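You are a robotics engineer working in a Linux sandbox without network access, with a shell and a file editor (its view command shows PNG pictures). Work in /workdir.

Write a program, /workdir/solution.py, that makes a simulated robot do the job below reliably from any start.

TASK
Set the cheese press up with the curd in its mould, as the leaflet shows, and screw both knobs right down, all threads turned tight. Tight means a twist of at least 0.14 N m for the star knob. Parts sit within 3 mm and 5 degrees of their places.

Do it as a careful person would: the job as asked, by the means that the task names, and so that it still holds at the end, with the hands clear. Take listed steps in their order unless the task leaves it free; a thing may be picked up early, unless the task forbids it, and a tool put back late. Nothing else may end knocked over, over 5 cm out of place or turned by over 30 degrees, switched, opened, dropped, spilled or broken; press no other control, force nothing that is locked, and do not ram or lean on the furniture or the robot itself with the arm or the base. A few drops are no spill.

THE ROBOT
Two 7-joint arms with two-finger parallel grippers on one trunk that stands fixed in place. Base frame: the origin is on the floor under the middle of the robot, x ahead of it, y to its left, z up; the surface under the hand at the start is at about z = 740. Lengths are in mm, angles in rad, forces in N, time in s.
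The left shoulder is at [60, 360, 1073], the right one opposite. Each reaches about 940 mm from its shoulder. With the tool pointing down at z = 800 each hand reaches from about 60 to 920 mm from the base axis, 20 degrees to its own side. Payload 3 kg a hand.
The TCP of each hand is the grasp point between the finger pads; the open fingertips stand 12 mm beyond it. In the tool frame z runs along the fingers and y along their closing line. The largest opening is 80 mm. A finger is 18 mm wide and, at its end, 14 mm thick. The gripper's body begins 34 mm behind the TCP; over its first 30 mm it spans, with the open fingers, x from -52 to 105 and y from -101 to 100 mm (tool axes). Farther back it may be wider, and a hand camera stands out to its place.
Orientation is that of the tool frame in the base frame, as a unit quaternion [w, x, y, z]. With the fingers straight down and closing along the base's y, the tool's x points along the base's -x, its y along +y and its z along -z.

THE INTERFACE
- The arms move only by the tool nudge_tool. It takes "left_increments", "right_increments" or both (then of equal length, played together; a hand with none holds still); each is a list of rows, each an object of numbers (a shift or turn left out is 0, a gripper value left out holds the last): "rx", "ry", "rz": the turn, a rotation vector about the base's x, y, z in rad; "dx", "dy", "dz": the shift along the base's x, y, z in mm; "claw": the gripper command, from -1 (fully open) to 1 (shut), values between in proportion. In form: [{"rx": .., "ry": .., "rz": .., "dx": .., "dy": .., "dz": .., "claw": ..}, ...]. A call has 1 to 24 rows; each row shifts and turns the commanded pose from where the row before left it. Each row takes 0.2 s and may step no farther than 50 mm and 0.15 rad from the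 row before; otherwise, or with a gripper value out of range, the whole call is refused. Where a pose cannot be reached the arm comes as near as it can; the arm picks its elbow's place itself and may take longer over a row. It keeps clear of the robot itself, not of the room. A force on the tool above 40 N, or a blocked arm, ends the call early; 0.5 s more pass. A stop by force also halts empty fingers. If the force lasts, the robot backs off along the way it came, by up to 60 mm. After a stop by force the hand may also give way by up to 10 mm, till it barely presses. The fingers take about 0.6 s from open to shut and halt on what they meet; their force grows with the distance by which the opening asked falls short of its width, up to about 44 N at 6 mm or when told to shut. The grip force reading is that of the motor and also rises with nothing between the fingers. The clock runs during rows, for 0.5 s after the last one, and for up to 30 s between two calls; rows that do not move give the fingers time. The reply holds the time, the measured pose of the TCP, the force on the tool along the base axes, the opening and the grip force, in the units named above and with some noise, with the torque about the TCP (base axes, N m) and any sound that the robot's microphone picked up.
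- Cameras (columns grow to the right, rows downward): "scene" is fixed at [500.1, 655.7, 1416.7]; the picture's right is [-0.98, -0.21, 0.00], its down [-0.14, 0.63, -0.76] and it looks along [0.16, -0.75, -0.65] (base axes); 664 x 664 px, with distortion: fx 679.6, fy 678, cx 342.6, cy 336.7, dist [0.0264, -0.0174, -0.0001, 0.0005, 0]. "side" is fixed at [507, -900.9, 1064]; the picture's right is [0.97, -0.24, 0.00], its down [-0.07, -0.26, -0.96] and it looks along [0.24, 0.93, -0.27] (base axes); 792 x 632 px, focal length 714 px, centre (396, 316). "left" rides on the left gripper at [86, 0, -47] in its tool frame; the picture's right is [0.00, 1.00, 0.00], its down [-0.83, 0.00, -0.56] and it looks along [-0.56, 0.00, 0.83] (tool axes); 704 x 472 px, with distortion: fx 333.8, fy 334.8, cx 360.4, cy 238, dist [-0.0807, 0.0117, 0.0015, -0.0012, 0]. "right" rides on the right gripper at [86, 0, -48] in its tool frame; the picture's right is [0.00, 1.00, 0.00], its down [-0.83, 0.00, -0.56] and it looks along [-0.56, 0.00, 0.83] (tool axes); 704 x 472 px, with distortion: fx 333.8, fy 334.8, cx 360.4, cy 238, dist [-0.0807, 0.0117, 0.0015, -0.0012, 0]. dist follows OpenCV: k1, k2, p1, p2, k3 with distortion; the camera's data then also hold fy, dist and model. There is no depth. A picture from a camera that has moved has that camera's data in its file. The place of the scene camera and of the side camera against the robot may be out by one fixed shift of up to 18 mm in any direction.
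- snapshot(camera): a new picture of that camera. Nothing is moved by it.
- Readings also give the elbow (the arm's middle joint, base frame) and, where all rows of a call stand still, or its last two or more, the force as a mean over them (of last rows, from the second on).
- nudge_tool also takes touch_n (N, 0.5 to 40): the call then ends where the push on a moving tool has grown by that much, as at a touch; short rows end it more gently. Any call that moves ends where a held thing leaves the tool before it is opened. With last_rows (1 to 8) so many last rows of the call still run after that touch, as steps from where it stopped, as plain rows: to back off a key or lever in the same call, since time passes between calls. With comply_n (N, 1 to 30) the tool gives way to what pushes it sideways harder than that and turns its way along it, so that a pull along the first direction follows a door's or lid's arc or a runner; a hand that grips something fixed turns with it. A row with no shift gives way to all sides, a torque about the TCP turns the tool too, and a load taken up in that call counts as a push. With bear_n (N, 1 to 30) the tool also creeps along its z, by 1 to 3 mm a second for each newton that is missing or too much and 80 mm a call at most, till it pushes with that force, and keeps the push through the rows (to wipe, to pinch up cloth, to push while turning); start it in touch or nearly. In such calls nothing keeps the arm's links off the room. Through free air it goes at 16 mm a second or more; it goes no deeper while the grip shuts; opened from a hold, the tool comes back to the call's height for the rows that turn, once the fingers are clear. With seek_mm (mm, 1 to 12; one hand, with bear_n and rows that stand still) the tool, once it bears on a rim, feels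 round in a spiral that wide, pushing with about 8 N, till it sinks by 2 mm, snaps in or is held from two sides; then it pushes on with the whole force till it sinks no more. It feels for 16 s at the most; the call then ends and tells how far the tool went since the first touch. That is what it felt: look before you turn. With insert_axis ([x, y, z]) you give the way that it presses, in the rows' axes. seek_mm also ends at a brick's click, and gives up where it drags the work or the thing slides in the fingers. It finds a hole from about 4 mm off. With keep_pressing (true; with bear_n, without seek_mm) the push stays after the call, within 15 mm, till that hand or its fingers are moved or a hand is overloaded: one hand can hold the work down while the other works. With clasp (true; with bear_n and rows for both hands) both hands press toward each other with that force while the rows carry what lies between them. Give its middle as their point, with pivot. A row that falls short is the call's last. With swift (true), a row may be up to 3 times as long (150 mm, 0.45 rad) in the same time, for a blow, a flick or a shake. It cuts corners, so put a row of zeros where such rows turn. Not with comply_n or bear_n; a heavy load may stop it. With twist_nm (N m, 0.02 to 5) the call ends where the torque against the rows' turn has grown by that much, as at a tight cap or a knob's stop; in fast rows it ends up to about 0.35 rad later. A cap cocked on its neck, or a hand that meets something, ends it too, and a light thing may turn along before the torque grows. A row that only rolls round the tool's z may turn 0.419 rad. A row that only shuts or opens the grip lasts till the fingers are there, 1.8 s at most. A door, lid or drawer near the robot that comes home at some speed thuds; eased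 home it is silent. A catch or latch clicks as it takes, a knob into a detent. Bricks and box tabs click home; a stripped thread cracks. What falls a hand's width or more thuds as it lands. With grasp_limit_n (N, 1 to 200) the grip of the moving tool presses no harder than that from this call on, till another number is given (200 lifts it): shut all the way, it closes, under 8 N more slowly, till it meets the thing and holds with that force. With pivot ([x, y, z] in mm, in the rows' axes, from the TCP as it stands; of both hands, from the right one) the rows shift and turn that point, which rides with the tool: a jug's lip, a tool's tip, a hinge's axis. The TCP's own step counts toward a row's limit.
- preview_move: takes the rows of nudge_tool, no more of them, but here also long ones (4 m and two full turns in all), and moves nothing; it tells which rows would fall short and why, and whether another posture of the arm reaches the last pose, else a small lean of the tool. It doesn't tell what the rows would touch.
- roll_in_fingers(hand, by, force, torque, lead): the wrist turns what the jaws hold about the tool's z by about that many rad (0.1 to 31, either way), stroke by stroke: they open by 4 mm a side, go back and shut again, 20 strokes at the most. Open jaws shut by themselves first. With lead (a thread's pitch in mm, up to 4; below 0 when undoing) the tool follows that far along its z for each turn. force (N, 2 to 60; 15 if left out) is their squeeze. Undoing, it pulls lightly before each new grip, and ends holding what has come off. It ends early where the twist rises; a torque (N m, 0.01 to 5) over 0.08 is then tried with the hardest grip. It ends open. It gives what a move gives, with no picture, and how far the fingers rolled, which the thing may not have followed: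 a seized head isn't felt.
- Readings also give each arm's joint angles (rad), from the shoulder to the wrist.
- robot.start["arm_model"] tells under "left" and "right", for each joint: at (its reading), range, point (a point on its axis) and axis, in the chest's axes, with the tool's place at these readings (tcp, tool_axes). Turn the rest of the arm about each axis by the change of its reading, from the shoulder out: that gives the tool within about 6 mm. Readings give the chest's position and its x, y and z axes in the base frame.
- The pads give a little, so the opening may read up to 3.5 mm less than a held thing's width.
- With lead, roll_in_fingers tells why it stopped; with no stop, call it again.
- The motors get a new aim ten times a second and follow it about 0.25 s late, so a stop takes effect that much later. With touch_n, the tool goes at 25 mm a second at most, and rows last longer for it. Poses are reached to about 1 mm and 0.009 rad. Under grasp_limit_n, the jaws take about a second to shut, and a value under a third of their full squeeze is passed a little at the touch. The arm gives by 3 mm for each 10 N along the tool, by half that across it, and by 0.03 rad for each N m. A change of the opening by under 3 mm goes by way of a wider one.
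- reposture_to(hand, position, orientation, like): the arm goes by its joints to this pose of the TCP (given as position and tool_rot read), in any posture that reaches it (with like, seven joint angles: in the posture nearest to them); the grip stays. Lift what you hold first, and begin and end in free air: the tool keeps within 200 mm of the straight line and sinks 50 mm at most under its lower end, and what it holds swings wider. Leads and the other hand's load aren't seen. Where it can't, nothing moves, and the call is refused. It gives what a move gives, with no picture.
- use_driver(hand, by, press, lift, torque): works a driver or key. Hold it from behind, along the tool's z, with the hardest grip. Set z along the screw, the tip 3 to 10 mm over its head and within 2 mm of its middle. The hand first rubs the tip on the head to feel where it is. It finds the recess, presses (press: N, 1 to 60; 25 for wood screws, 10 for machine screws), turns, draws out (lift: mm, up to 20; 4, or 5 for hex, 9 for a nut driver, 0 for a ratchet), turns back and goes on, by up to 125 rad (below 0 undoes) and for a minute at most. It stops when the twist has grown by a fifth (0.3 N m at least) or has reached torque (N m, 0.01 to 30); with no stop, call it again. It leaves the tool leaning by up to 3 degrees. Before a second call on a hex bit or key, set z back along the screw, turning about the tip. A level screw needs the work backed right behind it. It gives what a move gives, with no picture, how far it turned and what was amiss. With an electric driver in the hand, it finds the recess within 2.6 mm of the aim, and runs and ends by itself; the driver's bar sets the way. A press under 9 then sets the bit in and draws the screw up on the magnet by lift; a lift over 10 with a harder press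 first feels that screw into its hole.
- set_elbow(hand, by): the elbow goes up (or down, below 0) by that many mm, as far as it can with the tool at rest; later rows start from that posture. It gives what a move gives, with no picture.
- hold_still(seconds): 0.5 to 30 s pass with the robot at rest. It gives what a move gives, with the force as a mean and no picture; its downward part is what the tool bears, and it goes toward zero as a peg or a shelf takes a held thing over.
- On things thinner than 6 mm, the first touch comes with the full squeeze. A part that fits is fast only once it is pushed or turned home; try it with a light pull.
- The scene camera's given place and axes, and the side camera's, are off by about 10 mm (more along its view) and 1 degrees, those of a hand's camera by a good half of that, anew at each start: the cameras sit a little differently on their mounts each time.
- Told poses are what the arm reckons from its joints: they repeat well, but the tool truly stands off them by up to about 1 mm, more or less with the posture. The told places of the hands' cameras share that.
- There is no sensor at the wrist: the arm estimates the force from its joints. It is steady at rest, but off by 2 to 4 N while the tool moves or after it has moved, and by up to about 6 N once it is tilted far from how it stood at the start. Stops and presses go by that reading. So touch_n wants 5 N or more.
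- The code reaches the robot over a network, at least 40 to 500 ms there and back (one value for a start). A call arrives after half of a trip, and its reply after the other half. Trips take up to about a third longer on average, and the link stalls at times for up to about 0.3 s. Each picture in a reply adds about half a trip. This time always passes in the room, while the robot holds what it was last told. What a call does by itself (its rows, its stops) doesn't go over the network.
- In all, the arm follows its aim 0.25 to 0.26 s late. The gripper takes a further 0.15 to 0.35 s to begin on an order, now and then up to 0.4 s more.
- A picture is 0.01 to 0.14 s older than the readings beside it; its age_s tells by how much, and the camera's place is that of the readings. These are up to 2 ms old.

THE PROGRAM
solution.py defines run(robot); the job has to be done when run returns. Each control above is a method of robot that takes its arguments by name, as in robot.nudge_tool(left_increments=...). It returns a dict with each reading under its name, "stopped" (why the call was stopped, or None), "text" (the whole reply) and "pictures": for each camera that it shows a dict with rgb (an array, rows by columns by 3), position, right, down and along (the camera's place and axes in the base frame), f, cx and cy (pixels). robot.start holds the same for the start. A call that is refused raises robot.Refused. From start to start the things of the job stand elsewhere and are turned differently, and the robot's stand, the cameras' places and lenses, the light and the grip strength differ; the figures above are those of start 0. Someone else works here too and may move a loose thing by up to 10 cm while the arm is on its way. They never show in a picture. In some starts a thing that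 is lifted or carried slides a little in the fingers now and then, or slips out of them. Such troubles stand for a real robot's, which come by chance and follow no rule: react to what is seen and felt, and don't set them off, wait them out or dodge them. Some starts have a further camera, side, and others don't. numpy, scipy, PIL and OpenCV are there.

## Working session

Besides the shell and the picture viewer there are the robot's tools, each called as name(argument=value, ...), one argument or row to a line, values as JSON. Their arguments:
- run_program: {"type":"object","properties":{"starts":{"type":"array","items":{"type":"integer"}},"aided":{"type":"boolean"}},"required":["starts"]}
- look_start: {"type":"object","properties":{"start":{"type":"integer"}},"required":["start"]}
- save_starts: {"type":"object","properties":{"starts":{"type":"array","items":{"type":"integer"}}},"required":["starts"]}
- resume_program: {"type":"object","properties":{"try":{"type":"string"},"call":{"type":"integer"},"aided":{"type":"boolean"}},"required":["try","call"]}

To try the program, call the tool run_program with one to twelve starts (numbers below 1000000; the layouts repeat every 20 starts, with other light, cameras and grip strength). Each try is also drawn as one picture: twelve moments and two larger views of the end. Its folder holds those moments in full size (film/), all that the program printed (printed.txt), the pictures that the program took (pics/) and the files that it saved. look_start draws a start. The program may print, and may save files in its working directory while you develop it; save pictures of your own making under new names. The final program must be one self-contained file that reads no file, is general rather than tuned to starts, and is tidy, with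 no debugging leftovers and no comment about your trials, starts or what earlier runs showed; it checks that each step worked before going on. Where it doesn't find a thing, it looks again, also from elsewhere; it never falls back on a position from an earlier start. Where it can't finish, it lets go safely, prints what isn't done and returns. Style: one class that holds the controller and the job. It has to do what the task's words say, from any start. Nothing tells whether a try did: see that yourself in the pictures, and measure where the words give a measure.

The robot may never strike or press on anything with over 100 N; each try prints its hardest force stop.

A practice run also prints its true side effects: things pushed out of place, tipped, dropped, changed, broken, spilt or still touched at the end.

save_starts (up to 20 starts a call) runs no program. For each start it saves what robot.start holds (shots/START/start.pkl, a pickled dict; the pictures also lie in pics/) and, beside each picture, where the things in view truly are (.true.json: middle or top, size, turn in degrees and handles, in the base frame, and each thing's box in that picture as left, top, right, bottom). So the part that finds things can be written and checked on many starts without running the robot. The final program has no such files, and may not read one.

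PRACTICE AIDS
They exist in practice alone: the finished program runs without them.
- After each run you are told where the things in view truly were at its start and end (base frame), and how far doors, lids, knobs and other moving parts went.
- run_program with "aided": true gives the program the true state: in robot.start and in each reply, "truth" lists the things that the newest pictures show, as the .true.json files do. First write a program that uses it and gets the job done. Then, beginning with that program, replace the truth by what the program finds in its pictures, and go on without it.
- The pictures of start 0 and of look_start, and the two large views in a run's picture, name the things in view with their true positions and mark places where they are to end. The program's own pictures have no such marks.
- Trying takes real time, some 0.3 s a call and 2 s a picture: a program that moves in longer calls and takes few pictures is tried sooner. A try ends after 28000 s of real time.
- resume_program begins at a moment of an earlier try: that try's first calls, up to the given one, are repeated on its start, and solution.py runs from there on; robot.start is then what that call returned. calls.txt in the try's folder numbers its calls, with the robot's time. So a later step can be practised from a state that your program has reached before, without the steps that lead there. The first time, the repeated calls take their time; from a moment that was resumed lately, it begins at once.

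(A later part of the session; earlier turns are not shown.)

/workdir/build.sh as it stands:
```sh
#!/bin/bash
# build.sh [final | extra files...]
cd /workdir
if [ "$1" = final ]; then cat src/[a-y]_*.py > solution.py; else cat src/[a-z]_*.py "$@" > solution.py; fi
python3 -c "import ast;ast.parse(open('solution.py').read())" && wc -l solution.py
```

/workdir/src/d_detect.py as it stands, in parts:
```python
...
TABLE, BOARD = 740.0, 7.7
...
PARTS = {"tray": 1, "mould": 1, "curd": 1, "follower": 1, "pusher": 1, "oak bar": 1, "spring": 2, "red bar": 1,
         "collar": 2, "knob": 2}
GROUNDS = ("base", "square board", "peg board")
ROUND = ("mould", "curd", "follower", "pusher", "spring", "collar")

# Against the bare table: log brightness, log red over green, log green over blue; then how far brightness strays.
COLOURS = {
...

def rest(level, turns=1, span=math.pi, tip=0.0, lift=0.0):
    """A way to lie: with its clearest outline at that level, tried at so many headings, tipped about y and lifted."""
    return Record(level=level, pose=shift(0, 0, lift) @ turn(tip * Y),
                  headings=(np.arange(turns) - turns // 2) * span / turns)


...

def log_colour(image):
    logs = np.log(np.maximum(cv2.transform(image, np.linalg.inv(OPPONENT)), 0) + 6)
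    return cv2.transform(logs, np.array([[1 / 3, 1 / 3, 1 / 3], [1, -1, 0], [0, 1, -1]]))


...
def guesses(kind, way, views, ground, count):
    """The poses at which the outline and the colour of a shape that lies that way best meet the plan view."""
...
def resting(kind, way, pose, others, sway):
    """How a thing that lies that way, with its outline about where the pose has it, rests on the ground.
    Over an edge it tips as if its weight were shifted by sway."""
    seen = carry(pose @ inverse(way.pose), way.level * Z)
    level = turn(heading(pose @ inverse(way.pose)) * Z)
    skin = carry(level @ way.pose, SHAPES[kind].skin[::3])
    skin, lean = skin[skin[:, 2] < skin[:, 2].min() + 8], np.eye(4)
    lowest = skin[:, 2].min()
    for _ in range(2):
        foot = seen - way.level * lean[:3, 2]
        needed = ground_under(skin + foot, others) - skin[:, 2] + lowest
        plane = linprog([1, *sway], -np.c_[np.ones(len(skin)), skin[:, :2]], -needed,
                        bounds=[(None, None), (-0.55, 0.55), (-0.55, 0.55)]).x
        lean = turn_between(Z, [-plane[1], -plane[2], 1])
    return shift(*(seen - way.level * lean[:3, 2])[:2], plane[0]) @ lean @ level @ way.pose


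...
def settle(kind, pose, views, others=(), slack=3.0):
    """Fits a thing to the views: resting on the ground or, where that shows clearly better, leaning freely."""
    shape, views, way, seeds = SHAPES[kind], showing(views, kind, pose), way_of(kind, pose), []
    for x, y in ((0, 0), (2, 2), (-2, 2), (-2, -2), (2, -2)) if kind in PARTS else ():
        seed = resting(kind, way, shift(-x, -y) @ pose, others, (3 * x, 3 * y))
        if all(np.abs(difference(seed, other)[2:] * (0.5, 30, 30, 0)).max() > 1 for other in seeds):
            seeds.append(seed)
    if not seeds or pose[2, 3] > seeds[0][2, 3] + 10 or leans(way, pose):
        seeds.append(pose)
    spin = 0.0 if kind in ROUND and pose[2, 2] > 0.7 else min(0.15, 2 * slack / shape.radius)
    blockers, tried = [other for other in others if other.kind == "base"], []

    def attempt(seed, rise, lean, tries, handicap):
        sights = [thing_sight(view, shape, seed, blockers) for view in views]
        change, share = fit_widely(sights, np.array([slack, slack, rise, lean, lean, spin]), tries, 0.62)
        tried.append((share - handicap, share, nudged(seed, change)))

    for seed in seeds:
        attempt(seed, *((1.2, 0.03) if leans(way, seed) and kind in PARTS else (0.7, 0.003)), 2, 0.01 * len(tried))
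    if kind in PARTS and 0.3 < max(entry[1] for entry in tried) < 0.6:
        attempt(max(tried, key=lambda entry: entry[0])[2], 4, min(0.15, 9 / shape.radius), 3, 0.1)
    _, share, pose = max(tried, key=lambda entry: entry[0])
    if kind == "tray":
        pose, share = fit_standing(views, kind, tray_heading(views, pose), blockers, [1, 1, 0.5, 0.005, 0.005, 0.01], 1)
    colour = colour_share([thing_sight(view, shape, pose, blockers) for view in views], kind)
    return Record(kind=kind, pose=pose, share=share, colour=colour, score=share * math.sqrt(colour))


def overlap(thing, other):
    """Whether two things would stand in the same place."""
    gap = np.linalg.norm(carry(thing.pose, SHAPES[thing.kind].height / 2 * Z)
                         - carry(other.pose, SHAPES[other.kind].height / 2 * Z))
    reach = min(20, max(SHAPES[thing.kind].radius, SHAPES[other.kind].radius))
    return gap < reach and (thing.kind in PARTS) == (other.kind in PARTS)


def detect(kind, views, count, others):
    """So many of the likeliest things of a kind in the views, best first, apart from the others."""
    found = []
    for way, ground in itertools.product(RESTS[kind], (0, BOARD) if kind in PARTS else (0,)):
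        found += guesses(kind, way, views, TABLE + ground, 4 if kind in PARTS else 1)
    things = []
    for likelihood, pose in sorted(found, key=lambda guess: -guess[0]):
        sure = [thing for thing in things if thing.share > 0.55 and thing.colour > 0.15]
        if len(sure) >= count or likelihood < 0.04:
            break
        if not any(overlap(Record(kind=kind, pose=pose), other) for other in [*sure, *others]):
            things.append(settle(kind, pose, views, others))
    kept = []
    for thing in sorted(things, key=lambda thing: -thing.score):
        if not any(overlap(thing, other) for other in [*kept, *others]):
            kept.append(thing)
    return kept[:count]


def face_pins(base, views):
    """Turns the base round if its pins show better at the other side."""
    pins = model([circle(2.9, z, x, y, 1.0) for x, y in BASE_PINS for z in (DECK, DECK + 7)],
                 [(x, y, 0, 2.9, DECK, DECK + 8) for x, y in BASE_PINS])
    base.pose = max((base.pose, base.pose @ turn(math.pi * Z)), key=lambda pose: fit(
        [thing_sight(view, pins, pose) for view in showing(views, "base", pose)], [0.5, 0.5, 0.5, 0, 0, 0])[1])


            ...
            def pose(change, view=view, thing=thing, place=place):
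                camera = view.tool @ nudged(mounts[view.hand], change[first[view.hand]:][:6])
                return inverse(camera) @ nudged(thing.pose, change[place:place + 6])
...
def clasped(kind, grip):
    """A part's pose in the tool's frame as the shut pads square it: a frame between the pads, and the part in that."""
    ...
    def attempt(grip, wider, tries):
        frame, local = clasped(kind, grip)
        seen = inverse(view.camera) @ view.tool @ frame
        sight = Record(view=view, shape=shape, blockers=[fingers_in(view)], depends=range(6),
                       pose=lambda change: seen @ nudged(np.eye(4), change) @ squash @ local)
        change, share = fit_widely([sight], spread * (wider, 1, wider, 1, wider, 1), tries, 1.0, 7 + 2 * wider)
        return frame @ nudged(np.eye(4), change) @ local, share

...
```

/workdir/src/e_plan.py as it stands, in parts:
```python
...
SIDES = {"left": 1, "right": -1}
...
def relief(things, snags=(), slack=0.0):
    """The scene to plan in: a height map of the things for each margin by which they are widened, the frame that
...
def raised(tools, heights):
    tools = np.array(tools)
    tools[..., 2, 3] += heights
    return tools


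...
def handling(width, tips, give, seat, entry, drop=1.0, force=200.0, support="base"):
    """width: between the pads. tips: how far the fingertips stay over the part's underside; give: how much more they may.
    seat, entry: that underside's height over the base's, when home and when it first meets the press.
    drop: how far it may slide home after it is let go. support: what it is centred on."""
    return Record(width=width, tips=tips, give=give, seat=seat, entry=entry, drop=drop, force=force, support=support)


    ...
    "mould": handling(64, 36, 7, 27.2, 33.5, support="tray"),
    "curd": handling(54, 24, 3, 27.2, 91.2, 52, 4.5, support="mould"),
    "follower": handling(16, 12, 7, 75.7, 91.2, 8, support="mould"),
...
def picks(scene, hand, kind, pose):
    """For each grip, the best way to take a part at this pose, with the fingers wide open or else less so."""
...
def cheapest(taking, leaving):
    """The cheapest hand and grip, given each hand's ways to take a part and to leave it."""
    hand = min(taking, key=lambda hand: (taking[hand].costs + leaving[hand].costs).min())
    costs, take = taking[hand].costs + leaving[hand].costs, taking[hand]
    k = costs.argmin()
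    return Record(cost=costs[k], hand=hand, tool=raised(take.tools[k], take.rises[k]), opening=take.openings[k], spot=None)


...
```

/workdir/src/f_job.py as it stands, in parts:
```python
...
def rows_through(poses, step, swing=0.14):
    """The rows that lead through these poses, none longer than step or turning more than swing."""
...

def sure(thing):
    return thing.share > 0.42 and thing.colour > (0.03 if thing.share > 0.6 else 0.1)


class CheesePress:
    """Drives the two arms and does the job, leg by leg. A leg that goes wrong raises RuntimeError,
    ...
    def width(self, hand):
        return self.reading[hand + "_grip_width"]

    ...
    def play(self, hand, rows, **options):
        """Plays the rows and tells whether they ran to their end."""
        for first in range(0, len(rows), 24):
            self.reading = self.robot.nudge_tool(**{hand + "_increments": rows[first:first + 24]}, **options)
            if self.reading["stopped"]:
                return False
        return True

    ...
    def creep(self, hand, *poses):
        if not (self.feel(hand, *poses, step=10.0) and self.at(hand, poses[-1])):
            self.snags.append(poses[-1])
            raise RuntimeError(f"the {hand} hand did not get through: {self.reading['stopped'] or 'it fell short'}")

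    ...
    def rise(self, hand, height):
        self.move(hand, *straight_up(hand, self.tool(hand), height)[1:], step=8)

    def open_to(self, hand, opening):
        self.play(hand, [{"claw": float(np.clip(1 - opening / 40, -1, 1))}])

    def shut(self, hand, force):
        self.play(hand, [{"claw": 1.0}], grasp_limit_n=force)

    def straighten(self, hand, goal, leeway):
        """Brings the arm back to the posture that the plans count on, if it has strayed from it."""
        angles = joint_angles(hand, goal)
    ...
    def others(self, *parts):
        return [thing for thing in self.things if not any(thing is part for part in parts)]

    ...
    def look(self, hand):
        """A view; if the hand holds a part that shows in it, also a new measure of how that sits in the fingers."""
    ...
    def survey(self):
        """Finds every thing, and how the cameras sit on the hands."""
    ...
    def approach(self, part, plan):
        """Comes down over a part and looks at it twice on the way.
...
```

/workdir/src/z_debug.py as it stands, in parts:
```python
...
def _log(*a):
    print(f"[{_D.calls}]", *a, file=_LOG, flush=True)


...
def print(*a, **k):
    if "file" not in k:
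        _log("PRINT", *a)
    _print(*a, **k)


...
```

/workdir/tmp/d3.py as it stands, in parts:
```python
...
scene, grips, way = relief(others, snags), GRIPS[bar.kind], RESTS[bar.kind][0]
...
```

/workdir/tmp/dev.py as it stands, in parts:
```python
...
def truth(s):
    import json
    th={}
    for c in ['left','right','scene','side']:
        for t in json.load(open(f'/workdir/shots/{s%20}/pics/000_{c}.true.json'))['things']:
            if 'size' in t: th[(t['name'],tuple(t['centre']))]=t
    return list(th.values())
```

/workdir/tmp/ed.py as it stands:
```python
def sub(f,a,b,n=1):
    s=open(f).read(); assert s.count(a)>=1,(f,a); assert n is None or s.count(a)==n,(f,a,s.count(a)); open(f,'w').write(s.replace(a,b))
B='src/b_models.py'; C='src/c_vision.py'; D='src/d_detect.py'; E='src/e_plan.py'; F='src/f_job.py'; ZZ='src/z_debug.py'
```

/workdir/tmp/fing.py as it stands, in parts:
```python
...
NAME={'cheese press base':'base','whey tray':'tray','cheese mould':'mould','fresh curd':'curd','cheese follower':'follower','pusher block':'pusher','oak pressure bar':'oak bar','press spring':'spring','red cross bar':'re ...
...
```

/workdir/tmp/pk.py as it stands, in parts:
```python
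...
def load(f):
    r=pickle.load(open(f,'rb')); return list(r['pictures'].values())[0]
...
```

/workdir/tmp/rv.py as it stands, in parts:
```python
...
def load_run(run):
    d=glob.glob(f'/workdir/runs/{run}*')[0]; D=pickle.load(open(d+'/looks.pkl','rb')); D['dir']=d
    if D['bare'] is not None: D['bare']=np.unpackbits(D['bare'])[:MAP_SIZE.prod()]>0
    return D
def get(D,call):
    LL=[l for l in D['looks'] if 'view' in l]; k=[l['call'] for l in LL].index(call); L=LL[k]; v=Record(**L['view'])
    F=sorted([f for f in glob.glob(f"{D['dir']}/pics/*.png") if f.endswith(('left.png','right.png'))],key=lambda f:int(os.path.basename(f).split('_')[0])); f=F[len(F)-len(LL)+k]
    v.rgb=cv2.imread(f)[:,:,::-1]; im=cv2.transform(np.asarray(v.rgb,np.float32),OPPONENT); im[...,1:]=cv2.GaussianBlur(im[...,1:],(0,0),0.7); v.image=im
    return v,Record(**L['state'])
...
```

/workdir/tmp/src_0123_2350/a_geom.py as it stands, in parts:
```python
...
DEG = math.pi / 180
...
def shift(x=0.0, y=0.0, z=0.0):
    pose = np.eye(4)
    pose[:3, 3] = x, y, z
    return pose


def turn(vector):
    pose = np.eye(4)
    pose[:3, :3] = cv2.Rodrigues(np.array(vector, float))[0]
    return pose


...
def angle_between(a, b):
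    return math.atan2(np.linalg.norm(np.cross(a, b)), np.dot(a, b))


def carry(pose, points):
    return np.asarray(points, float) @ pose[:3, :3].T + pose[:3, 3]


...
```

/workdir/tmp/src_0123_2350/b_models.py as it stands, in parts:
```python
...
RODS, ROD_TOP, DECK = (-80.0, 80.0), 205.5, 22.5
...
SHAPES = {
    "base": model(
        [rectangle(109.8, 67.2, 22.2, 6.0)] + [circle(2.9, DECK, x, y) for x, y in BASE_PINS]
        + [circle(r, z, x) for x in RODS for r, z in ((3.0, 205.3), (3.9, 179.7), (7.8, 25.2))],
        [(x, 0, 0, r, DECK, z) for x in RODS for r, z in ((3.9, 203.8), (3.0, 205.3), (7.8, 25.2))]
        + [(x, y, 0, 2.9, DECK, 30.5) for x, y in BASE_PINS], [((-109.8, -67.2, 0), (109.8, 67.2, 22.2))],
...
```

```bash
cd /workdir
cat > tmp/e8.py <<'EOF'


def _main(job):
    job.survey()
    top = {5074: 6.5}.get(int(job.reading["left_position"][0] * 10), 5.5)
    for force, wait in ((4.5, 0), (4.5, 8), (4.5, 0), (4.5, 3), (3.5, 8), (5.5, 8), (5.5, 0)):
        part = next(t for t in job.things if t.kind == "curd")
        scene = relief(job.things, job.snags)
        plan = cheapest({hand: picks(scene, hand, part.kind, part.pose) for hand in SIDES}, {hand: Record(costs=0) for hand in SIDES})
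        hand, tool = plan.hand, job.approach(part, plan)
        if tool is None:
            continue
        job.creep(hand, raised(tool, 38), tool)
        frame, local = clasped(part.kind, inverse(job.tool(hand)) @ part.pose)
        t0 = job.reading["time"]
        job.shut(hand, force)
        trace_ = [(round(job.reading["time"] - t0, 1), job.width(hand), job.reading[hand + "_grip_force"])]
        for _ in range(wait):
            job.reading = job.robot.hold_still(seconds=0.5)
            trace_.append((round(job.reading["time"] - t0, 1), job.width(hand), job.reading[hand + "_grip_force"]))
        job.held = Record(hand=hand, part=part, grip=frame @ local, spot=plan.spot, tries=0)
        _log("TRACE", force, trace_)
        for _ in range(2):
            job.attempt(lambda: job.rise(hand, 8))
            _log("TRACE  up", job.width(hand), job.reading[hand + "_grip_force"])
        job.look(hand)
        job.play(hand, rows_through([job.tool(hand), raised(job.tool(hand), 741.5 - (job.tool(hand) @ job.held.grip)[2, 3] + (part.pose[2, 3] > 744) * 7.7 + 2)], 4))
        job.held = None
        job.open_to(hand, 74)
        job.rise(hand, 40)
EOF
./build.sh tmp/e8.py
```

```text
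2064 solution.py
```

run_program(
  starts=[61,77,79],
  aided=true,
)

```text
start 61: the program ran to its end; ended at 89 s after 48 calls; force stops 0; side effects: none; picture: runs/016_start61/film.png
truly, at the start (base frame, mm): cheese press base middle [783.0, 14.0, 843.0], turned -179.0 degrees; whey tray middle [771.0, 318.0, 757.0], turned -45.0 degrees; cheese mould middle [815.0, 181.0, 780.0], turned -93.0 degrees; fresh curd middle [571.0, 251.0, 764.0], turned 115.0 degrees; cheese follower middle [578.0, -47.0, 754.0], turned 118.0 degrees; pusher block middle [689.0, -111.0, 757.0], turned 110.0 degrees; oak pressure bar middle [850.0, -315.0, 757.0], turned -90.0 degrees; red cross bar middle [785.0, -315.0, 754.0], turned -90.0 degrees; press spring middle [645.0, -22.0, 755.0], turned -15.0 degrees; brass collar middle [928.0, -303.0, 744.0], turned 11.0 degrees; press spring middle [716.0, -344.0, 763.0], turned 10.0 degrees; brass collar middle [669.0, -398.0, 752.0], turned -95.0 degrees; star knob middle [594.0, -146.0, 749.0], turned -174.0 degrees; star knob middle [576.0, -319.0, 749.0], turned -135.0 degrees; cheese mould board middle [753.0, 254.0, 744.0], turned -93.0 degrees; press spring board middle [750.0, -315.0, 750.0], turned -90.0 degrees
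truly, at the end (base frame, mm): cheese press base middle [783.0, 14.0, 843.0], turned -179.0 degrees; whey tray middle [771.0, 318.0, 757.0], turned -45.0 degrees; cheese mould middle [815.0, 181.0, 780.0], turned -93.0 degrees; fresh curd middle [566.0, 326.0, 764.0], turned 115.0 degrees; cheese follower middle [578.0, -47.0, 754.0], turned 118.0 degrees; pusher block middle [689.0, -111.0, 757.0], turned 110.0 degrees; oak pressure bar middle [850.0, -315.0, 757.0], turned -90.0 degrees; red cross bar middle [785.0, -315.0, 754.0], turned -90.0 degrees; press spring middle [645.0, -22.0, 755.0], turned -15.0 degrees; brass collar middle [928.0, -303.0, 744.0], turned 11.0 degrees; press spring middle [716.0, -344.0, 763.0], turned 10.0 degrees; brass collar middle [669.0, -398.0, 752.0], turned -95.0 degrees; star knob middle [594.0, -146.0, 749.0], turned -174.0 degrees; star knob middle [576.0, -319.0, 749.0], turned -135.0 degrees; cheese mould board middle [753.0, 254.0, 744.0], turned -93.0 degrees; orange t-shirt middle [670.0, 511.0, 751.0], its own corners (two of the hem, then the upper outer ends) [[790.0, 535.0, 753.0], [788.0, 470.0, 749.0], [702.0, 441.0, 749.0], [703.0, 584.0, 751.0]], the middle of its top edge [795.0, 514.0, 748.0], 27% lying open
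Traceback (most recent call last):
  File "solution.py", line 2029, in run
    _main(job) if "_main" in globals() else job.run()
    ~~~~~^^^^^
  File "solution.py", line 2044, in _main
    hand, tool = plan.hand, job.approach(part, plan)
                            ~~~~~~~~~~~~^^^^^^^^^^^^
  File "solution.py", line 1609, in approach
    self.forget(part)
    ~~~~~~~~~~~^^^^^^
  File "solution.py", line 1551, in forget
    raise RuntimeError(f"the {part.kind} is not where it was")
RuntimeError: the curd is not where it was

start 77: the program ran to its end; ended at 295 s after 192 calls; force stops 0; side effects: none; picture: runs/016_start77/film.png
truly, at the start (base frame, mm): cheese press base middle [765.0, -40.0, 843.0], turned -88.0 degrees; whey tray middle [729.0, 202.0, 757.0], turned 119.0 degrees; cheese mould middle [874.0, 136.0, 778.0], turned 89.0 degrees; fresh curd middle [575.0, 270.0, 764.0], turned -123.0 degrees; cheese follower middle [596.0, 60.0, 754.0], turned 39.0 degrees; pusher block middle [877.0, 32.0, 757.0], turned 166.0 degrees; oak pressure bar middle [905.0, -349.0, 755.0], turned 147.0 degrees; red cross bar middle [785.0, -315.0, 754.0], turned -90.0 degrees; press spring middle [557.0, -381.0, 755.0], turned -62.0 degrees; brass collar middle [788.0, -181.0, 744.0], turned -5.0 degrees; press spring middle [581.0, -425.0, 755.0], turned -176.0 degrees; brass collar middle [625.0, -191.0, 749.0], turned -71.0 degrees; star knob middle [561.0, -272.0, 749.0], turned -140.0 degrees; star knob middle [665.0, -310.0, 757.0], turned 44.0 degrees; cheese mould board middle [750.0, 245.0, 744.0], turned -90.0 degrees; orange t-shirt middle [671.0, 511.0, 751.0], its own corners (two of the hem, then the upper outer ends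) [[790.0, 535.0, 753.0], [788.0, 469.0, 749.0], [702.0, 441.0, 749.0], [703.0, 584.0, 751.0]], the middle of its top edge [796.0, 514.0, 748.0], 27% lying open
truly, at the end (base frame, mm): cheese press base middle [765.0, -40.0, 843.0], turned -88.0 degrees; whey tray middle [729.0, 202.0, 757.0], turned 119.0 degrees; cheese mould middle [874.0, 136.0, 778.0], turned 89.0 degrees; fresh curd middle [573.0, 269.0, 764.0], turned -127.0 degrees; cheese follower middle [596.0, 60.0, 754.0], turned 39.0 degrees; pusher block middle [877.0, 32.0, 757.0], turned 166.0 degrees; oak pressure bar middle [905.0, -349.0, 755.0], turned 147.0 degrees; red cross bar middle [785.0, -315.0, 754.0], turned -90.0 degrees; press spring middle [557.0, -381.0, 755.0], turned -62.0 degrees; brass collar middle [788.0, -181.0, 744.0], turned -5.0 degrees; press spring middle [581.0, -425.0, 755.0], turned -176.0 degrees; brass collar middle [625.0, -191.0, 749.0], turned -71.0 degrees; star knob middle [561.0, -272.0, 749.0], turned -140.0 degrees; star knob middle [665.0, -310.0, 757.0], turned 44.0 degrees; cheese mould board middle [750.0, 245.0, 744.0], turned -90.0 degrees; orange t-shirt middle [671.0, 511.0, 751.0], its own corners (two of the hem, then the upper outer ends) [[790.0, 535.0, 753.0], [788.0, 469.0, 749.0], [702.0, 441.0, 749.0], [703.0, 584.0, 751.0]], the middle of its top edge [796.0, 514.0, 748.0], 27% lying open

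start 79: the program ran to its end; ended at 303 s after 192 calls; force stops 0; side effects: none; picture: runs/016_start79/film.png
truly, at the start (base frame, mm): cheese press base middle [759.0, 12.0, 843.0], turned 64.0 degrees; whey tray middle [914.0, 300.0, 754.0], turned 91.0 degrees; cheese mould middle [701.0, 202.0, 780.0], turned 47.0 degrees; fresh curd middle [675.0, 377.0, 772.0], turned -90.0 degrees; cheese follower middle [598.0, 282.0, 758.0], turned -4.0 degrees; pusher block middle [590.0, 63.0, 757.0], turned -76.0 degrees; oak pressure bar middle [893.0, -350.0, 754.0], turned 91.0 degrees; red cross bar middle [785.0, -265.0, 754.0], turned -90.0 degrees; press spring middle [611.0, -101.0, 755.0], turned 111.0 degrees; brass collar middle [675.0, -247.0, 752.0], turned -90.0 degrees; press spring middle [737.0, -423.0, 755.0], turned -173.0 degrees; brass collar middle [604.0, -377.0, 744.0], turned 8.0 degrees; star knob middle [570.0, -152.0, 749.0], turned -149.0 degrees; star knob middle [570.0, -285.0, 749.0], turned -109.0 degrees; cheese mould board middle [750.0, 295.0, 744.0], turned -90.0 degrees; press spring board middle [750.0, -265.0, 750.0], turned -90.0 degrees
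truly, at the end (base frame, mm): cheese press base middle [759.0, 12.0, 843.0], turned 64.0 degrees; whey tray middle [914.0, 300.0, 754.0], turned 91.0 degrees; cheese mould middle [701.0, 202.0, 780.0], turned 47.0 degrees; fresh curd middle [675.0, 377.0, 772.0], turned -90.0 degrees; cheese follower middle [598.0, 282.0, 758.0], turned -4.0 degrees; pusher block middle [590.0, 63.0, 757.0], turned -76.0 degrees; oak pressure bar middle [893.0, -350.0, 754.0], turned 91.0 degrees; red cross bar middle [785.0, -265.0, 754.0], turned -90.0 degrees; press spring middle [611.0, -101.0, 755.0], turned 111.0 degrees; brass collar middle [675.0, -247.0, 752.0], turned -90.0 degrees; press spring middle [737.0, -423.0, 755.0], turned -173.0 degrees; brass collar middle [604.0, -377.0, 744.0], turned 8.0 degrees; star knob middle [570.0, -152.0, 749.0], turned -149.0 degrees; star knob middle [570.0, -285.0, 749.0], turned -109.0 degrees; cheese mould board middle [750.0, 295.0, 744.0], turned -90.0 degrees; orange t-shirt middle [670.0, 561.0, 751.0], its own corners (two of the hem, then the upper outer ends) [[790.0, 585.0, 753.0], [788.0, 520.0, 749.0], [702.0, 491.0, 749.0], [703.0, 634.0, 751.0]], the middle of its top edge [795.0, 564.0, 748.0], 27% lying open
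```

```bash
cd /workdir; for s in 61 77 79; do echo "-- $s"; grep -E "TRACE|fit_held|PRINT|  !" runs/016_start$s/log.txt | cut -d']' -f2- | cut -c1-200 | sed 's/the commanded pose is now the measured one//' | tr -d ',' | awk '/TRACE [0-9]/{printf "\n"} {printf "%s |", $0}' | sed 's/  */ /g'; echo; done
```

```text
-- 61
 PRINT Traceback (most recent call last): |
-- 77

 TRACE 4.5 [(2.9 49.7 9.0)] | TRACE up 46.8 3.3 | TRACE up 46.8 3.5 | fit_held curd 0.69 [ 0.14 -0.05 9.33][-0. -0.2 0. ] |
 TRACE 4.5 [(3.3 49.0 5.1) (4.5 47.2 12.9) (5.8 45.0 5.3) (7.0 45.0 5.2) (8.2 45.0 4.9) (9.4 45.0 5.2) (10.6 45.0 5.1) (11.9 45.0 5.2) (13.1 45.0 5.1)] | TRACE up 45.0 5.4 | TRACE up 45.0 5.3 | fit_held curd 0.74 [-0.45 -0.06 0.6 ][ 0.1 0.2 -0. ] |
 TRACE 4.5 [(4.4 48.6 4.5)] | TRACE up 45.0 5.4 | TRACE up 45.0 4.3 | fit_held curd 0.71 [0.07 0.16 8.21][-0.2 0.1 -0. ] |
 TRACE 4.5 [(3.7 46.1 3.9) (5.0 46.1 3.9) (6.2 46.1 3.6) (7.4 46.1 3.7)] | TRACE up 46.1 3.4 | TRACE up 46.1 3.3 | fit_held curd 0.75 [-0.12 0.1 0.96][-0.1 0.1 -0. ] |
 TRACE 3.5 [(2.8 50.0 7.4) (4.0 47.9 2.3) (5.2 47.9 2.3) (6.5 47.9 2.5) (7.7 47.9 2.8) (8.9 47.5 3.1) (10.1 47.5 3.0) (11.3 47.5 2.2) (12.6 47.5 2.5)] | TRACE up 46.4 1.7 | TRACE up 43.6 6.7 | fit_held curd 0.77 [ 0.06 0.2 15.68][-0.2 0.1 -0. ] |
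 TRACE 5.5 [(2.4 50.4 1.8) (3.6 46.4 3.3) (4.8 46.1 4.6) (6.0 46.1 3.6) (7.2 46.1 3.3) (8.4 46.1 3.3) (9.7 46.1 3.7) (10.9 46.1 3.1) (12.1 46.1 3.8)] | TRACE up 45.7 3.9 | TRACE up 46.1 3.7 | fit_held curd 0.76 [0.61 0.05 0.91][ 0. -0.3 0. ] |
 TRACE 5.5 [(3.8 49.7 2.2)] | TRACE up 46.1 8.2 | TRACE up 43.9 5.8 | fit_held curd 0.72 [ 0.81 -0.07 9.06][ 0.2 0.1 -0. ] |
-- 79

 TRACE 4.5 [(2.6 50.7 2.0)] | TRACE up 47.6 3.0 | TRACE up 47.6 2.7 | fit_held curd 0.68 [-0.37 0.07 1.03][-0.2 0.3 0. ] |
 TRACE 4.5 [(3.1 47.3 8.2) (4.5 45.9 3.8) (5.7 45.9 4.1) (7.0 45.9 4.2) (8.3 45.9 3.9) (9.6 45.9 4.7) (10.9 45.9 4.3) (12.2 45.9 4.2) (13.5 45.9 4.4)] | TRACE up 45.9 4.3 | TRACE up 45.9 3.9 | fit_held curd 0.71 [-0.61 0.04 0.8 ][-0.1 0.3 0. ] |
 TRACE 4.5 [(2.6 50.4 2.3)] | TRACE up 47.3 3.0 | TRACE up 47.3 2.9 | fit_held curd 0.69 [-0.49 -0.08 0.87][0. 0.3 0. ] |
 TRACE 4.5 [(2.8 49.8 2.4) (4.1 46.5 4.1) (5.4 46.5 4.1) (6.7 46.5 3.8)] | TRACE up 46.5 3.8 | TRACE up 46.5 3.9 | fit_held curd 0.67 [-0.56 0.03 0.95][-0.1 0.2 0. ] |
 TRACE 3.5 [(2.8 50.1 6.7) (4.1 48.4 2.3) (5.4 48.4 2.6) (6.7 48.4 2.3) (8.0 48.4 2.3) (9.3 48.4 2.1) (10.6 48.4 2.6) (11.9 48.4 2.3) (13.2 48.4 2.6)] | TRACE up 48.4 2.6 | TRACE up 48.4 2.1 | fit_held curd 0.71 [-0.44 -0.1 0.87][0. 0.2 0. ] |
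 TRACE 5.5 [(3.0 49.6 5.7) (4.3 45.9 4.0) (5.5 45.9 3.9) (6.9 45.9 3.8) (8.1 45.9 3.7) (9.4 45.9 4.1) (10.7 45.9 3.8) (12.1 45.9 4.4) (13.4 45.9 4.0)] | TRACE up 45.9 4.7 | TRACE up 45.9 4.0 | fit_held curd 0.70 [-0.43 -0.16 1.1 ][ 0.2 0.2 -0. ] |
 TRACE 5.5 [(3.2 50.1 2.5)] | TRACE up 45.9 4.3 | TRACE up 45.9 4.3 | fit_held curd 0.67 [-0.91 0.07 1. ][-0.2 0.2 -0. ] |
```

```bash
cd /workdir; python3 - <<'EOF'
exec(open('tmp/ed.py').read())
sub(E,'handling(54, 24, 3, 27.2, 91.2, 52, 4.5,','handling(54, 24, 3, 27.2, 91.2, 52, 5.0,')
sub(F,'''        self.play(hand, [{"claw": 1.0}], grasp_limit_n=force)
''','''        self.play(hand, [{"claw": 1.0}], grasp_limit_n=force)
        if force < 8:  # So light a grip builds up slowly.
            self.reading = self.robot.hold_still(seconds=3)
''')
sub(D,'''ROUND = ("mould", "curd", "follower", "pusher", "spring", "collar")
''','''ROUND = ("mould", "curd", "follower", "pusher", "spring", "collar")
EITHER_WAY_UP = ("mould", "curd", "pusher", "spring", "collar")
''')
s=open(D).read()
a=s.index('def rest(level'); b=s.index('def log_colour')
s=s[:a]+'''def stance(kind, pose):
    """The pose, shifted so that the part's middle is over the origin and its lowest point is level with it."""
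    shape = SHAPES[kind]
    return shift(*-carry(pose, shape.height / 2 * Z)[:2], -carry(pose, shape.skin)[:, 2].min()) @ pose


def rest(level, turns=1, span=math.pi, pose=shift(), basin=0):
    """A way to lie: with its clearest outline at that level, and tried at so many headings.
    A part comes to lie so if it is let go tipped by less than the basin, in degrees, from that pose."""
    return Record(level=level, pose=pose, basin=basin * DEG, tip=angle_between(pose[:3, 2], Z),
                  headings=(np.arange(turns) - turns // 2) * span / turns)


def fallen(kind, tip, level, turns, span=math.pi, basin=8):
    return rest(level, turns, span, stance(kind, turn(tip * DEG * Y) @ turn(math.pi / 6 * (kind == "knob") * Z)), basin)


# The first way is the right one; parts that have slipped from the fingers may lie in the others.
RESTS = {
    "base": [rest(22, 60)], "tray": [rest(16, 24, 2 * math.pi)], "oak bar": [rest(18, 60)], "red bar": [rest(12, 60)],
    "mould": [rest(64, basin=32), fallen("mould", 90, 38, 18)],
    "curd": [rest(46, basin=32), fallen("curd", 90, 32, 18)],
    "follower": [rest(7, basin=60), fallen("follower", 137, 22, 24, 2 * math.pi)],
    "pusher": [rest(35, basin=32), fallen("pusher", 90, 22, 18)],
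    "spring": [rest(28, basin=20), fallen("spring", 90, 9, 15)],
    "collar": [rest(9, basin=45), fallen("collar", 90, 13, 12)],
    "knob": [rest(18, 4, math.pi / 3, basin=28), fallen("knob", 45, 16, 18, 2 * math.pi, 15),
             fallen("knob", 90, 18, 18, 2 * math.pi, 16), fallen("knob", 180, 11, 4, math.pi / 3)],
    "square board": [rest(8, 30, math.pi / 2)], "peg board": [rest(8, 60)],
    "leaflet": [rest(2, 21, 0.5, shift(z=2) @ turn(-57 * DEG * Y))],
}


'''+s[b:]
open(D,'w').write(s)
sub(D,'''    lowest = skin[:, 2].min()
    for _ in range(2):
''','''    lowest, slope = skin[:, 2].min(), 0 if way.tip else 0.55
    for _ in range(2):
''')
sub(D,'bounds=[(None, None), (-0.55, 0.55), (-0.55, 0.55)]','bounds=[(None, None), (-slope, slope), (-slope, slope)]')
sub(D,'''    blockers, tried = [other for other in others if other.kind == "base"], []
''','''    blockers, tried = [other for other in others if other.kind == "base" or other.pose[2, 3] > TABLE + DECK], []
''')
s=open(D).read()
a=s.index('def detect('); b=s.index('def face_pins')
s=s[:a]+'''def detect(kind, views, count, others, way=0, grounds=(0, BOARD)):
    """So many of the likeliest things of a kind that lie that way in the views, best first, apart from the others."""
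    found = []
    for ground in grounds if kind in PARTS else (0,):
        found += guesses(kind, RESTS[kind][way], views, TABLE + ground, 4 if kind in PARTS else 1)
'''+s[s.index('    things = []\n    for likelihood'):b]+'''def detect_anyhow(kind, views, others):
    """The likeliest thing of a kind that is sure enough, however and wherever it lies; None if there is none."""
    found = [thing for way in range(len(RESTS[kind])) for thing in detect(kind, views, 1, others, way, (0, BOARD, DECK))]
    return max(filter(sure, found), key=lambda thing: thing.share * thing.colour ** 0.2, default=None)


'''+s[b:]
s=s.replace('def overlap(thing','''def sure(thing):
    return thing.share > 0.42 and thing.colour > (0.03 if thing.share > 0.6 else 0.1)


def overlap(thing''').replace('''        sure = [thing for thing in things if thing.share > 0.55 and thing.colour > 0.15]
        if len(sure) >= count''','''        clear = [thing for thing in things if thing.share > 0.55 and thing.colour > 0.15]
        if len(clear) >= count''').replace('for other in [*sure, *others]','for other in [*clear, *others]')
open(D,'w').write(s)
sub(F,'''def sure(thing):
    return thing.share > 0.42 and thing.colour > (0.03 if thing.share > 0.6 else 0.1)


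''','')
EOF
cat > tmp/det3.py <<'EOF'
from rv import *
from fing import NAME
import time
def sweeps(s,run='015'):
    D=load_run(f'{run}_start{s}'); calls=[l['call'] for l in D['looks'] if 'view' in l][-16:]
    V=[get(D,c) for c in calls]; S=V[0][1]
    T=[t for t in pickle.load(open(D['dir']+'/truth.pkl','rb')) if t['name'] in NAME]
    return [v for v,_ in V],S,T
if __name__=='__main__':
  for s in [int(a) for a in sys.argv[1:]]:
    V,S,T=sweeps(s); G=[t for t in S.things if t.kind not in PARTS]
    for t in T:
        k=NAME[t['name']]
        if k not in PARTS or t['centre'][2]<700 or len(RESTS[k])<2: continue
        c=np.array(t['centre'],float)
        oth=G+[Record(kind=NAME[o['name']],pose=shift(*np.array(o['centre'])-SHAPES[NAME[o['name']]].height/2*Z)) for o in T if o is not t and NAME[o['name']]==k]
        out=[]; t0=time.time()
        views=V[:4] if c[1]>0 else V[4:8]
        for w in range(len(RESTS[k])):
            f=detect(k,views,1,oth,w,(0,BOARD,DECK))
            out.append('-' if not f else f"{np.linalg.norm(carry(f[0].pose,SHAPES[k].height/2*Z)-c):.0f}mm {f[0].share:.2f}/{f[0].colour:.2f}"+('*' if sure(f[0]) else ''))
        print(s,k,c,'tilt',t['tilt'],' | '.join(out),'%.0fs'%(time.time()-t0),flush=True)
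EOF
export OMP_NUM_THREADS=1; (python3 tmp/det3.py 61 62 77 > tmp/o1.txt 2>&1 & python3 tmp/det3.py 79 60 69 > tmp/o2.txt 2>&1; wait); cat tmp/o1.txt tmp/o2.txt
```

```text
61 curd [571. 251. 764.] tilt 0 1mm 0.55/0.50* | 0mm 0.39/0.58 5s
61 follower [ 786. -378.  772.] tilt 25 1mm 0.74/0.60* | 19mm 0.78/0.57* 4s
61 pusher [ 738. -423.  765.] tilt 180 1mm 0.73/0.32* | 160mm 0.32/0.77 5s
61 spring [ 658. -367.  756.] tilt 90 284mm 0.59/0.28* | 1mm 0.60/0.31* 3s
61 collar [ 928. -303.  744.] tilt 0 2mm 0.76/0.22* | 4mm 0.51/0.30* 5s
61 spring [ 902. -217.  748.] tilt 90 10mm 0.59/0.28* | 2mm 0.64/0.28* 3s
61 collar [ 748. -580.  744.] tilt 0 2mm 0.73/0.22* | 9mm 0.52/0.30* 5s
61 knob [ 790. -271.  775.] tilt 0 1mm 0.71/0.37* | 238mm 0.40/0.63 | 253mm 0.40/0.60 | 6mm 0.59/0.49* 15s
61 knob [ 789. -305.  775.] tilt 0 1mm 0.69/0.41* | 265mm 0.40/0.63 | 273mm 0.40/0.60 | 6mm 0.56/0.48* 15s
62 mould [726. 222. 780.] tilt 0 1mm 0.71/0.77* | 250mm 0.36/0.79 6s
62 curd [676. 373. 772.] tilt 0 0mm 0.67/0.57* | 1mm 0.33/0.57 4s
62 follower [664. 200. 762.] tilt 0 1mm 0.77/0.66* | 4mm 0.33/0.60 6s
62 pusher [ 688. -376.  784.] tilt 0 1mm 0.77/0.35* | 486mm 0.43/0.66* 4s
62 spring [ 645. -346.  756.] tilt 90 - | 1mm 0.72/0.37* 3s
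62 collar [ 625. -543.  744.] tilt 0 1mm 0.77/0.34* | 9mm 0.52/0.48* 4s
62 spring [587. -95. 755.] tilt 0 1mm 0.88/0.39* | - 3s
62 collar [ 729. -554.  744.] tilt 0 1mm 0.75/0.23* | 8mm 0.44/0.31* 4s
62 knob [ 793. -282.  757.] tilt 0 1mm 0.77/0.32* | 201mm 0.42/0.55* | 256mm 0.38/0.60 | 4mm 0.64/0.42* 16s
62 knob [ 687. -378.  757.] tilt 0 473mm 0.34/0.57 | 344mm 0.42/0.55* | 399mm 0.38/0.60 | 321mm 0.39/0.63 27s
77 mould [659.  30. 772.] tilt 0 1mm 0.81/0.73* | 308mm 0.34/0.74 6s
77 curd [575. 270. 764.] tilt 0 1mm 0.71/0.61* | 0mm 0.42/0.65 6s
77 follower [565.  70. 754.] tilt 0 1mm 0.77/0.67* | 17mm 0.75/0.73* 4s
77 pusher [877.  32. 757.] tilt 0 1mm 0.81/0.21* | 253mm 0.32/0.53 4s
77 spring [ 843. -226.  756.] tilt 90 - | 1mm 0.68/0.35* 3s
77 collar [ 751. -534.  744.] tilt 0 132mm 0.58/0.24* | 8mm 0.53/0.23* 4s
77 spring [ 803. -287.  787.] tilt 4 1mm 0.77/0.44* | 81mm 0.61/0.25* 3s
77 collar [ 622. -545.  744.] tilt 180 1mm 0.73/0.30* | 10mm 0.44/0.32* 4s
77 knob [ 684. -384.  757.] tilt 0 1mm 0.75/0.46* | 1mm 0.75/0.46* | 365mm 0.64/0.75* | 5mm 0.61/0.54* 10s
77 knob [ 655. -359.  757.] tilt 180 4mm 0.59/0.41* | 478mm 0.51/0.55* | 343mm 0.64/0.75* | 1mm 0.73/0.46* 15s
79 mould [689. 210. 788.] tilt 18 12mm 0.35/0.53 | 263mm 0.36/0.70 12s
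79 curd [568.  61. 764.] tilt 0 3mm 0.34/0.34 | 378mm 0.31/0.38 7s
79 follower [585. 304. 754.] tilt 0 1mm 0.74/0.54* | 11mm 0.52/0.55* 6s
79 pusher [605.  78. 757.] tilt 0 1mm 0.78/0.25* | 404mm 0.40/0.47 4s
79 spring [ 586. -120.  755.] tilt 0 1mm 0.85/0.35* | 6mm 0.51/0.27* 4s
79 collar [ 666. -477.  744.] tilt 0 1mm 0.80/0.24* | 5mm 0.45/0.31* 3s
79 spring [ 712. -413.  748.] tilt 90 - | 2mm 0.73/0.30* 3s
79 collar [ 540. -427.  744.] tilt 0 1mm 0.82/0.19* | 9mm 0.55/0.21* 3s
79 knob [ 556. -166.  749.] tilt 0 1mm 0.81/0.26* | 376mm 0.32/0.57 | 509mm 0.40/0.55 | 6mm 0.60/0.34* 13s
79 knob [ 707. -330.  757.] tilt 0 1mm 0.77/0.35* | 6mm 0.41/0.36 | 634mm 0.40/0.55 | 6mm 0.66/0.45* 13s
60 mould [656.  33. 796.] tilt 0 1mm 0.69/0.74* | 314mm 0.29/0.81 6s
60 curd [639. 269. 772.] tilt 180 0mm 0.57/0.65* | 1mm 0.31/0.68 5s
60 follower [773. 123. 762.] tilt 0 0mm 0.71/0.63* | 1mm 0.27/0.54 6s
60 spring [ 653. -389.  756.] tilt 90 - | 2mm 0.58/0.36* 3s
60 collar [ 772. -557.  744.] tilt 180 1mm 0.73/0.23* | 7mm 0.49/0.27* 4s
60 spring [ 799. -272.  763.] tilt 0 1mm 0.73/0.47* | - 3s
60 collar [ 688. -518.  744.] tilt 0 2mm 0.62/0.16* | 8mm 0.42/0.22* 5s
60 knob [775. -19. 749.] tilt 0 1mm 0.73/0.27* | 257mm 0.41/0.64 | 268mm 0.43/0.59* | 5mm 0.61/0.39* 15s
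60 knob [ 744. -396.  757.] tilt 180 6mm 0.57/0.36* | 278mm 0.41/0.64 | 356mm 0.43/0.59* | 2mm 0.68/0.44* 15s
69 mould [800. 203. 780.] tilt 0 1mm 0.71/0.70* | 177mm 0.36/0.73 7s
69 curd [736. 397. 767.] tilt 90 4mm 0.28/0.52 | 0mm 0.67/0.52* 6s
69 follower [857. 336. 762.] tilt 0 0mm 0.77/0.60* | 3mm 0.38/0.54 7s
69 pusher [713. 235. 770.] tilt 90 407mm 0.31/0.37 | 412mm 0.32/0.57 6s
69 spring [ 882. -181.  755.] tilt 0 1mm 0.75/0.32* | 11mm 0.48/0.27* 6s
69 collar [ 771. -573.  744.] tilt 0 0mm 0.78/0.27* | 8mm 0.52/0.34* 5s
69 spring [ 691. -380.  763.] tilt 0 1mm 0.79/0.41* | 283mm 0.48/0.27* 6s
69 collar [ 658. -526.  744.] tilt 0 1mm 0.71/0.22* | 10mm 0.51/0.33* 4s
69 knob [ 609. -275.  750.] tilt 7 1mm 0.75/0.33* | 0mm 0.78/0.33* | 201mm 0.48/0.56* | 6mm 0.58/0.44* 11s
69 knob [ 601. -387.  749.] tilt 0 0mm 0.71/0.34* | 537mm 0.48/0.56* | 312mm 0.48/0.56* | 6mm 0.58/0.44* 16s
```

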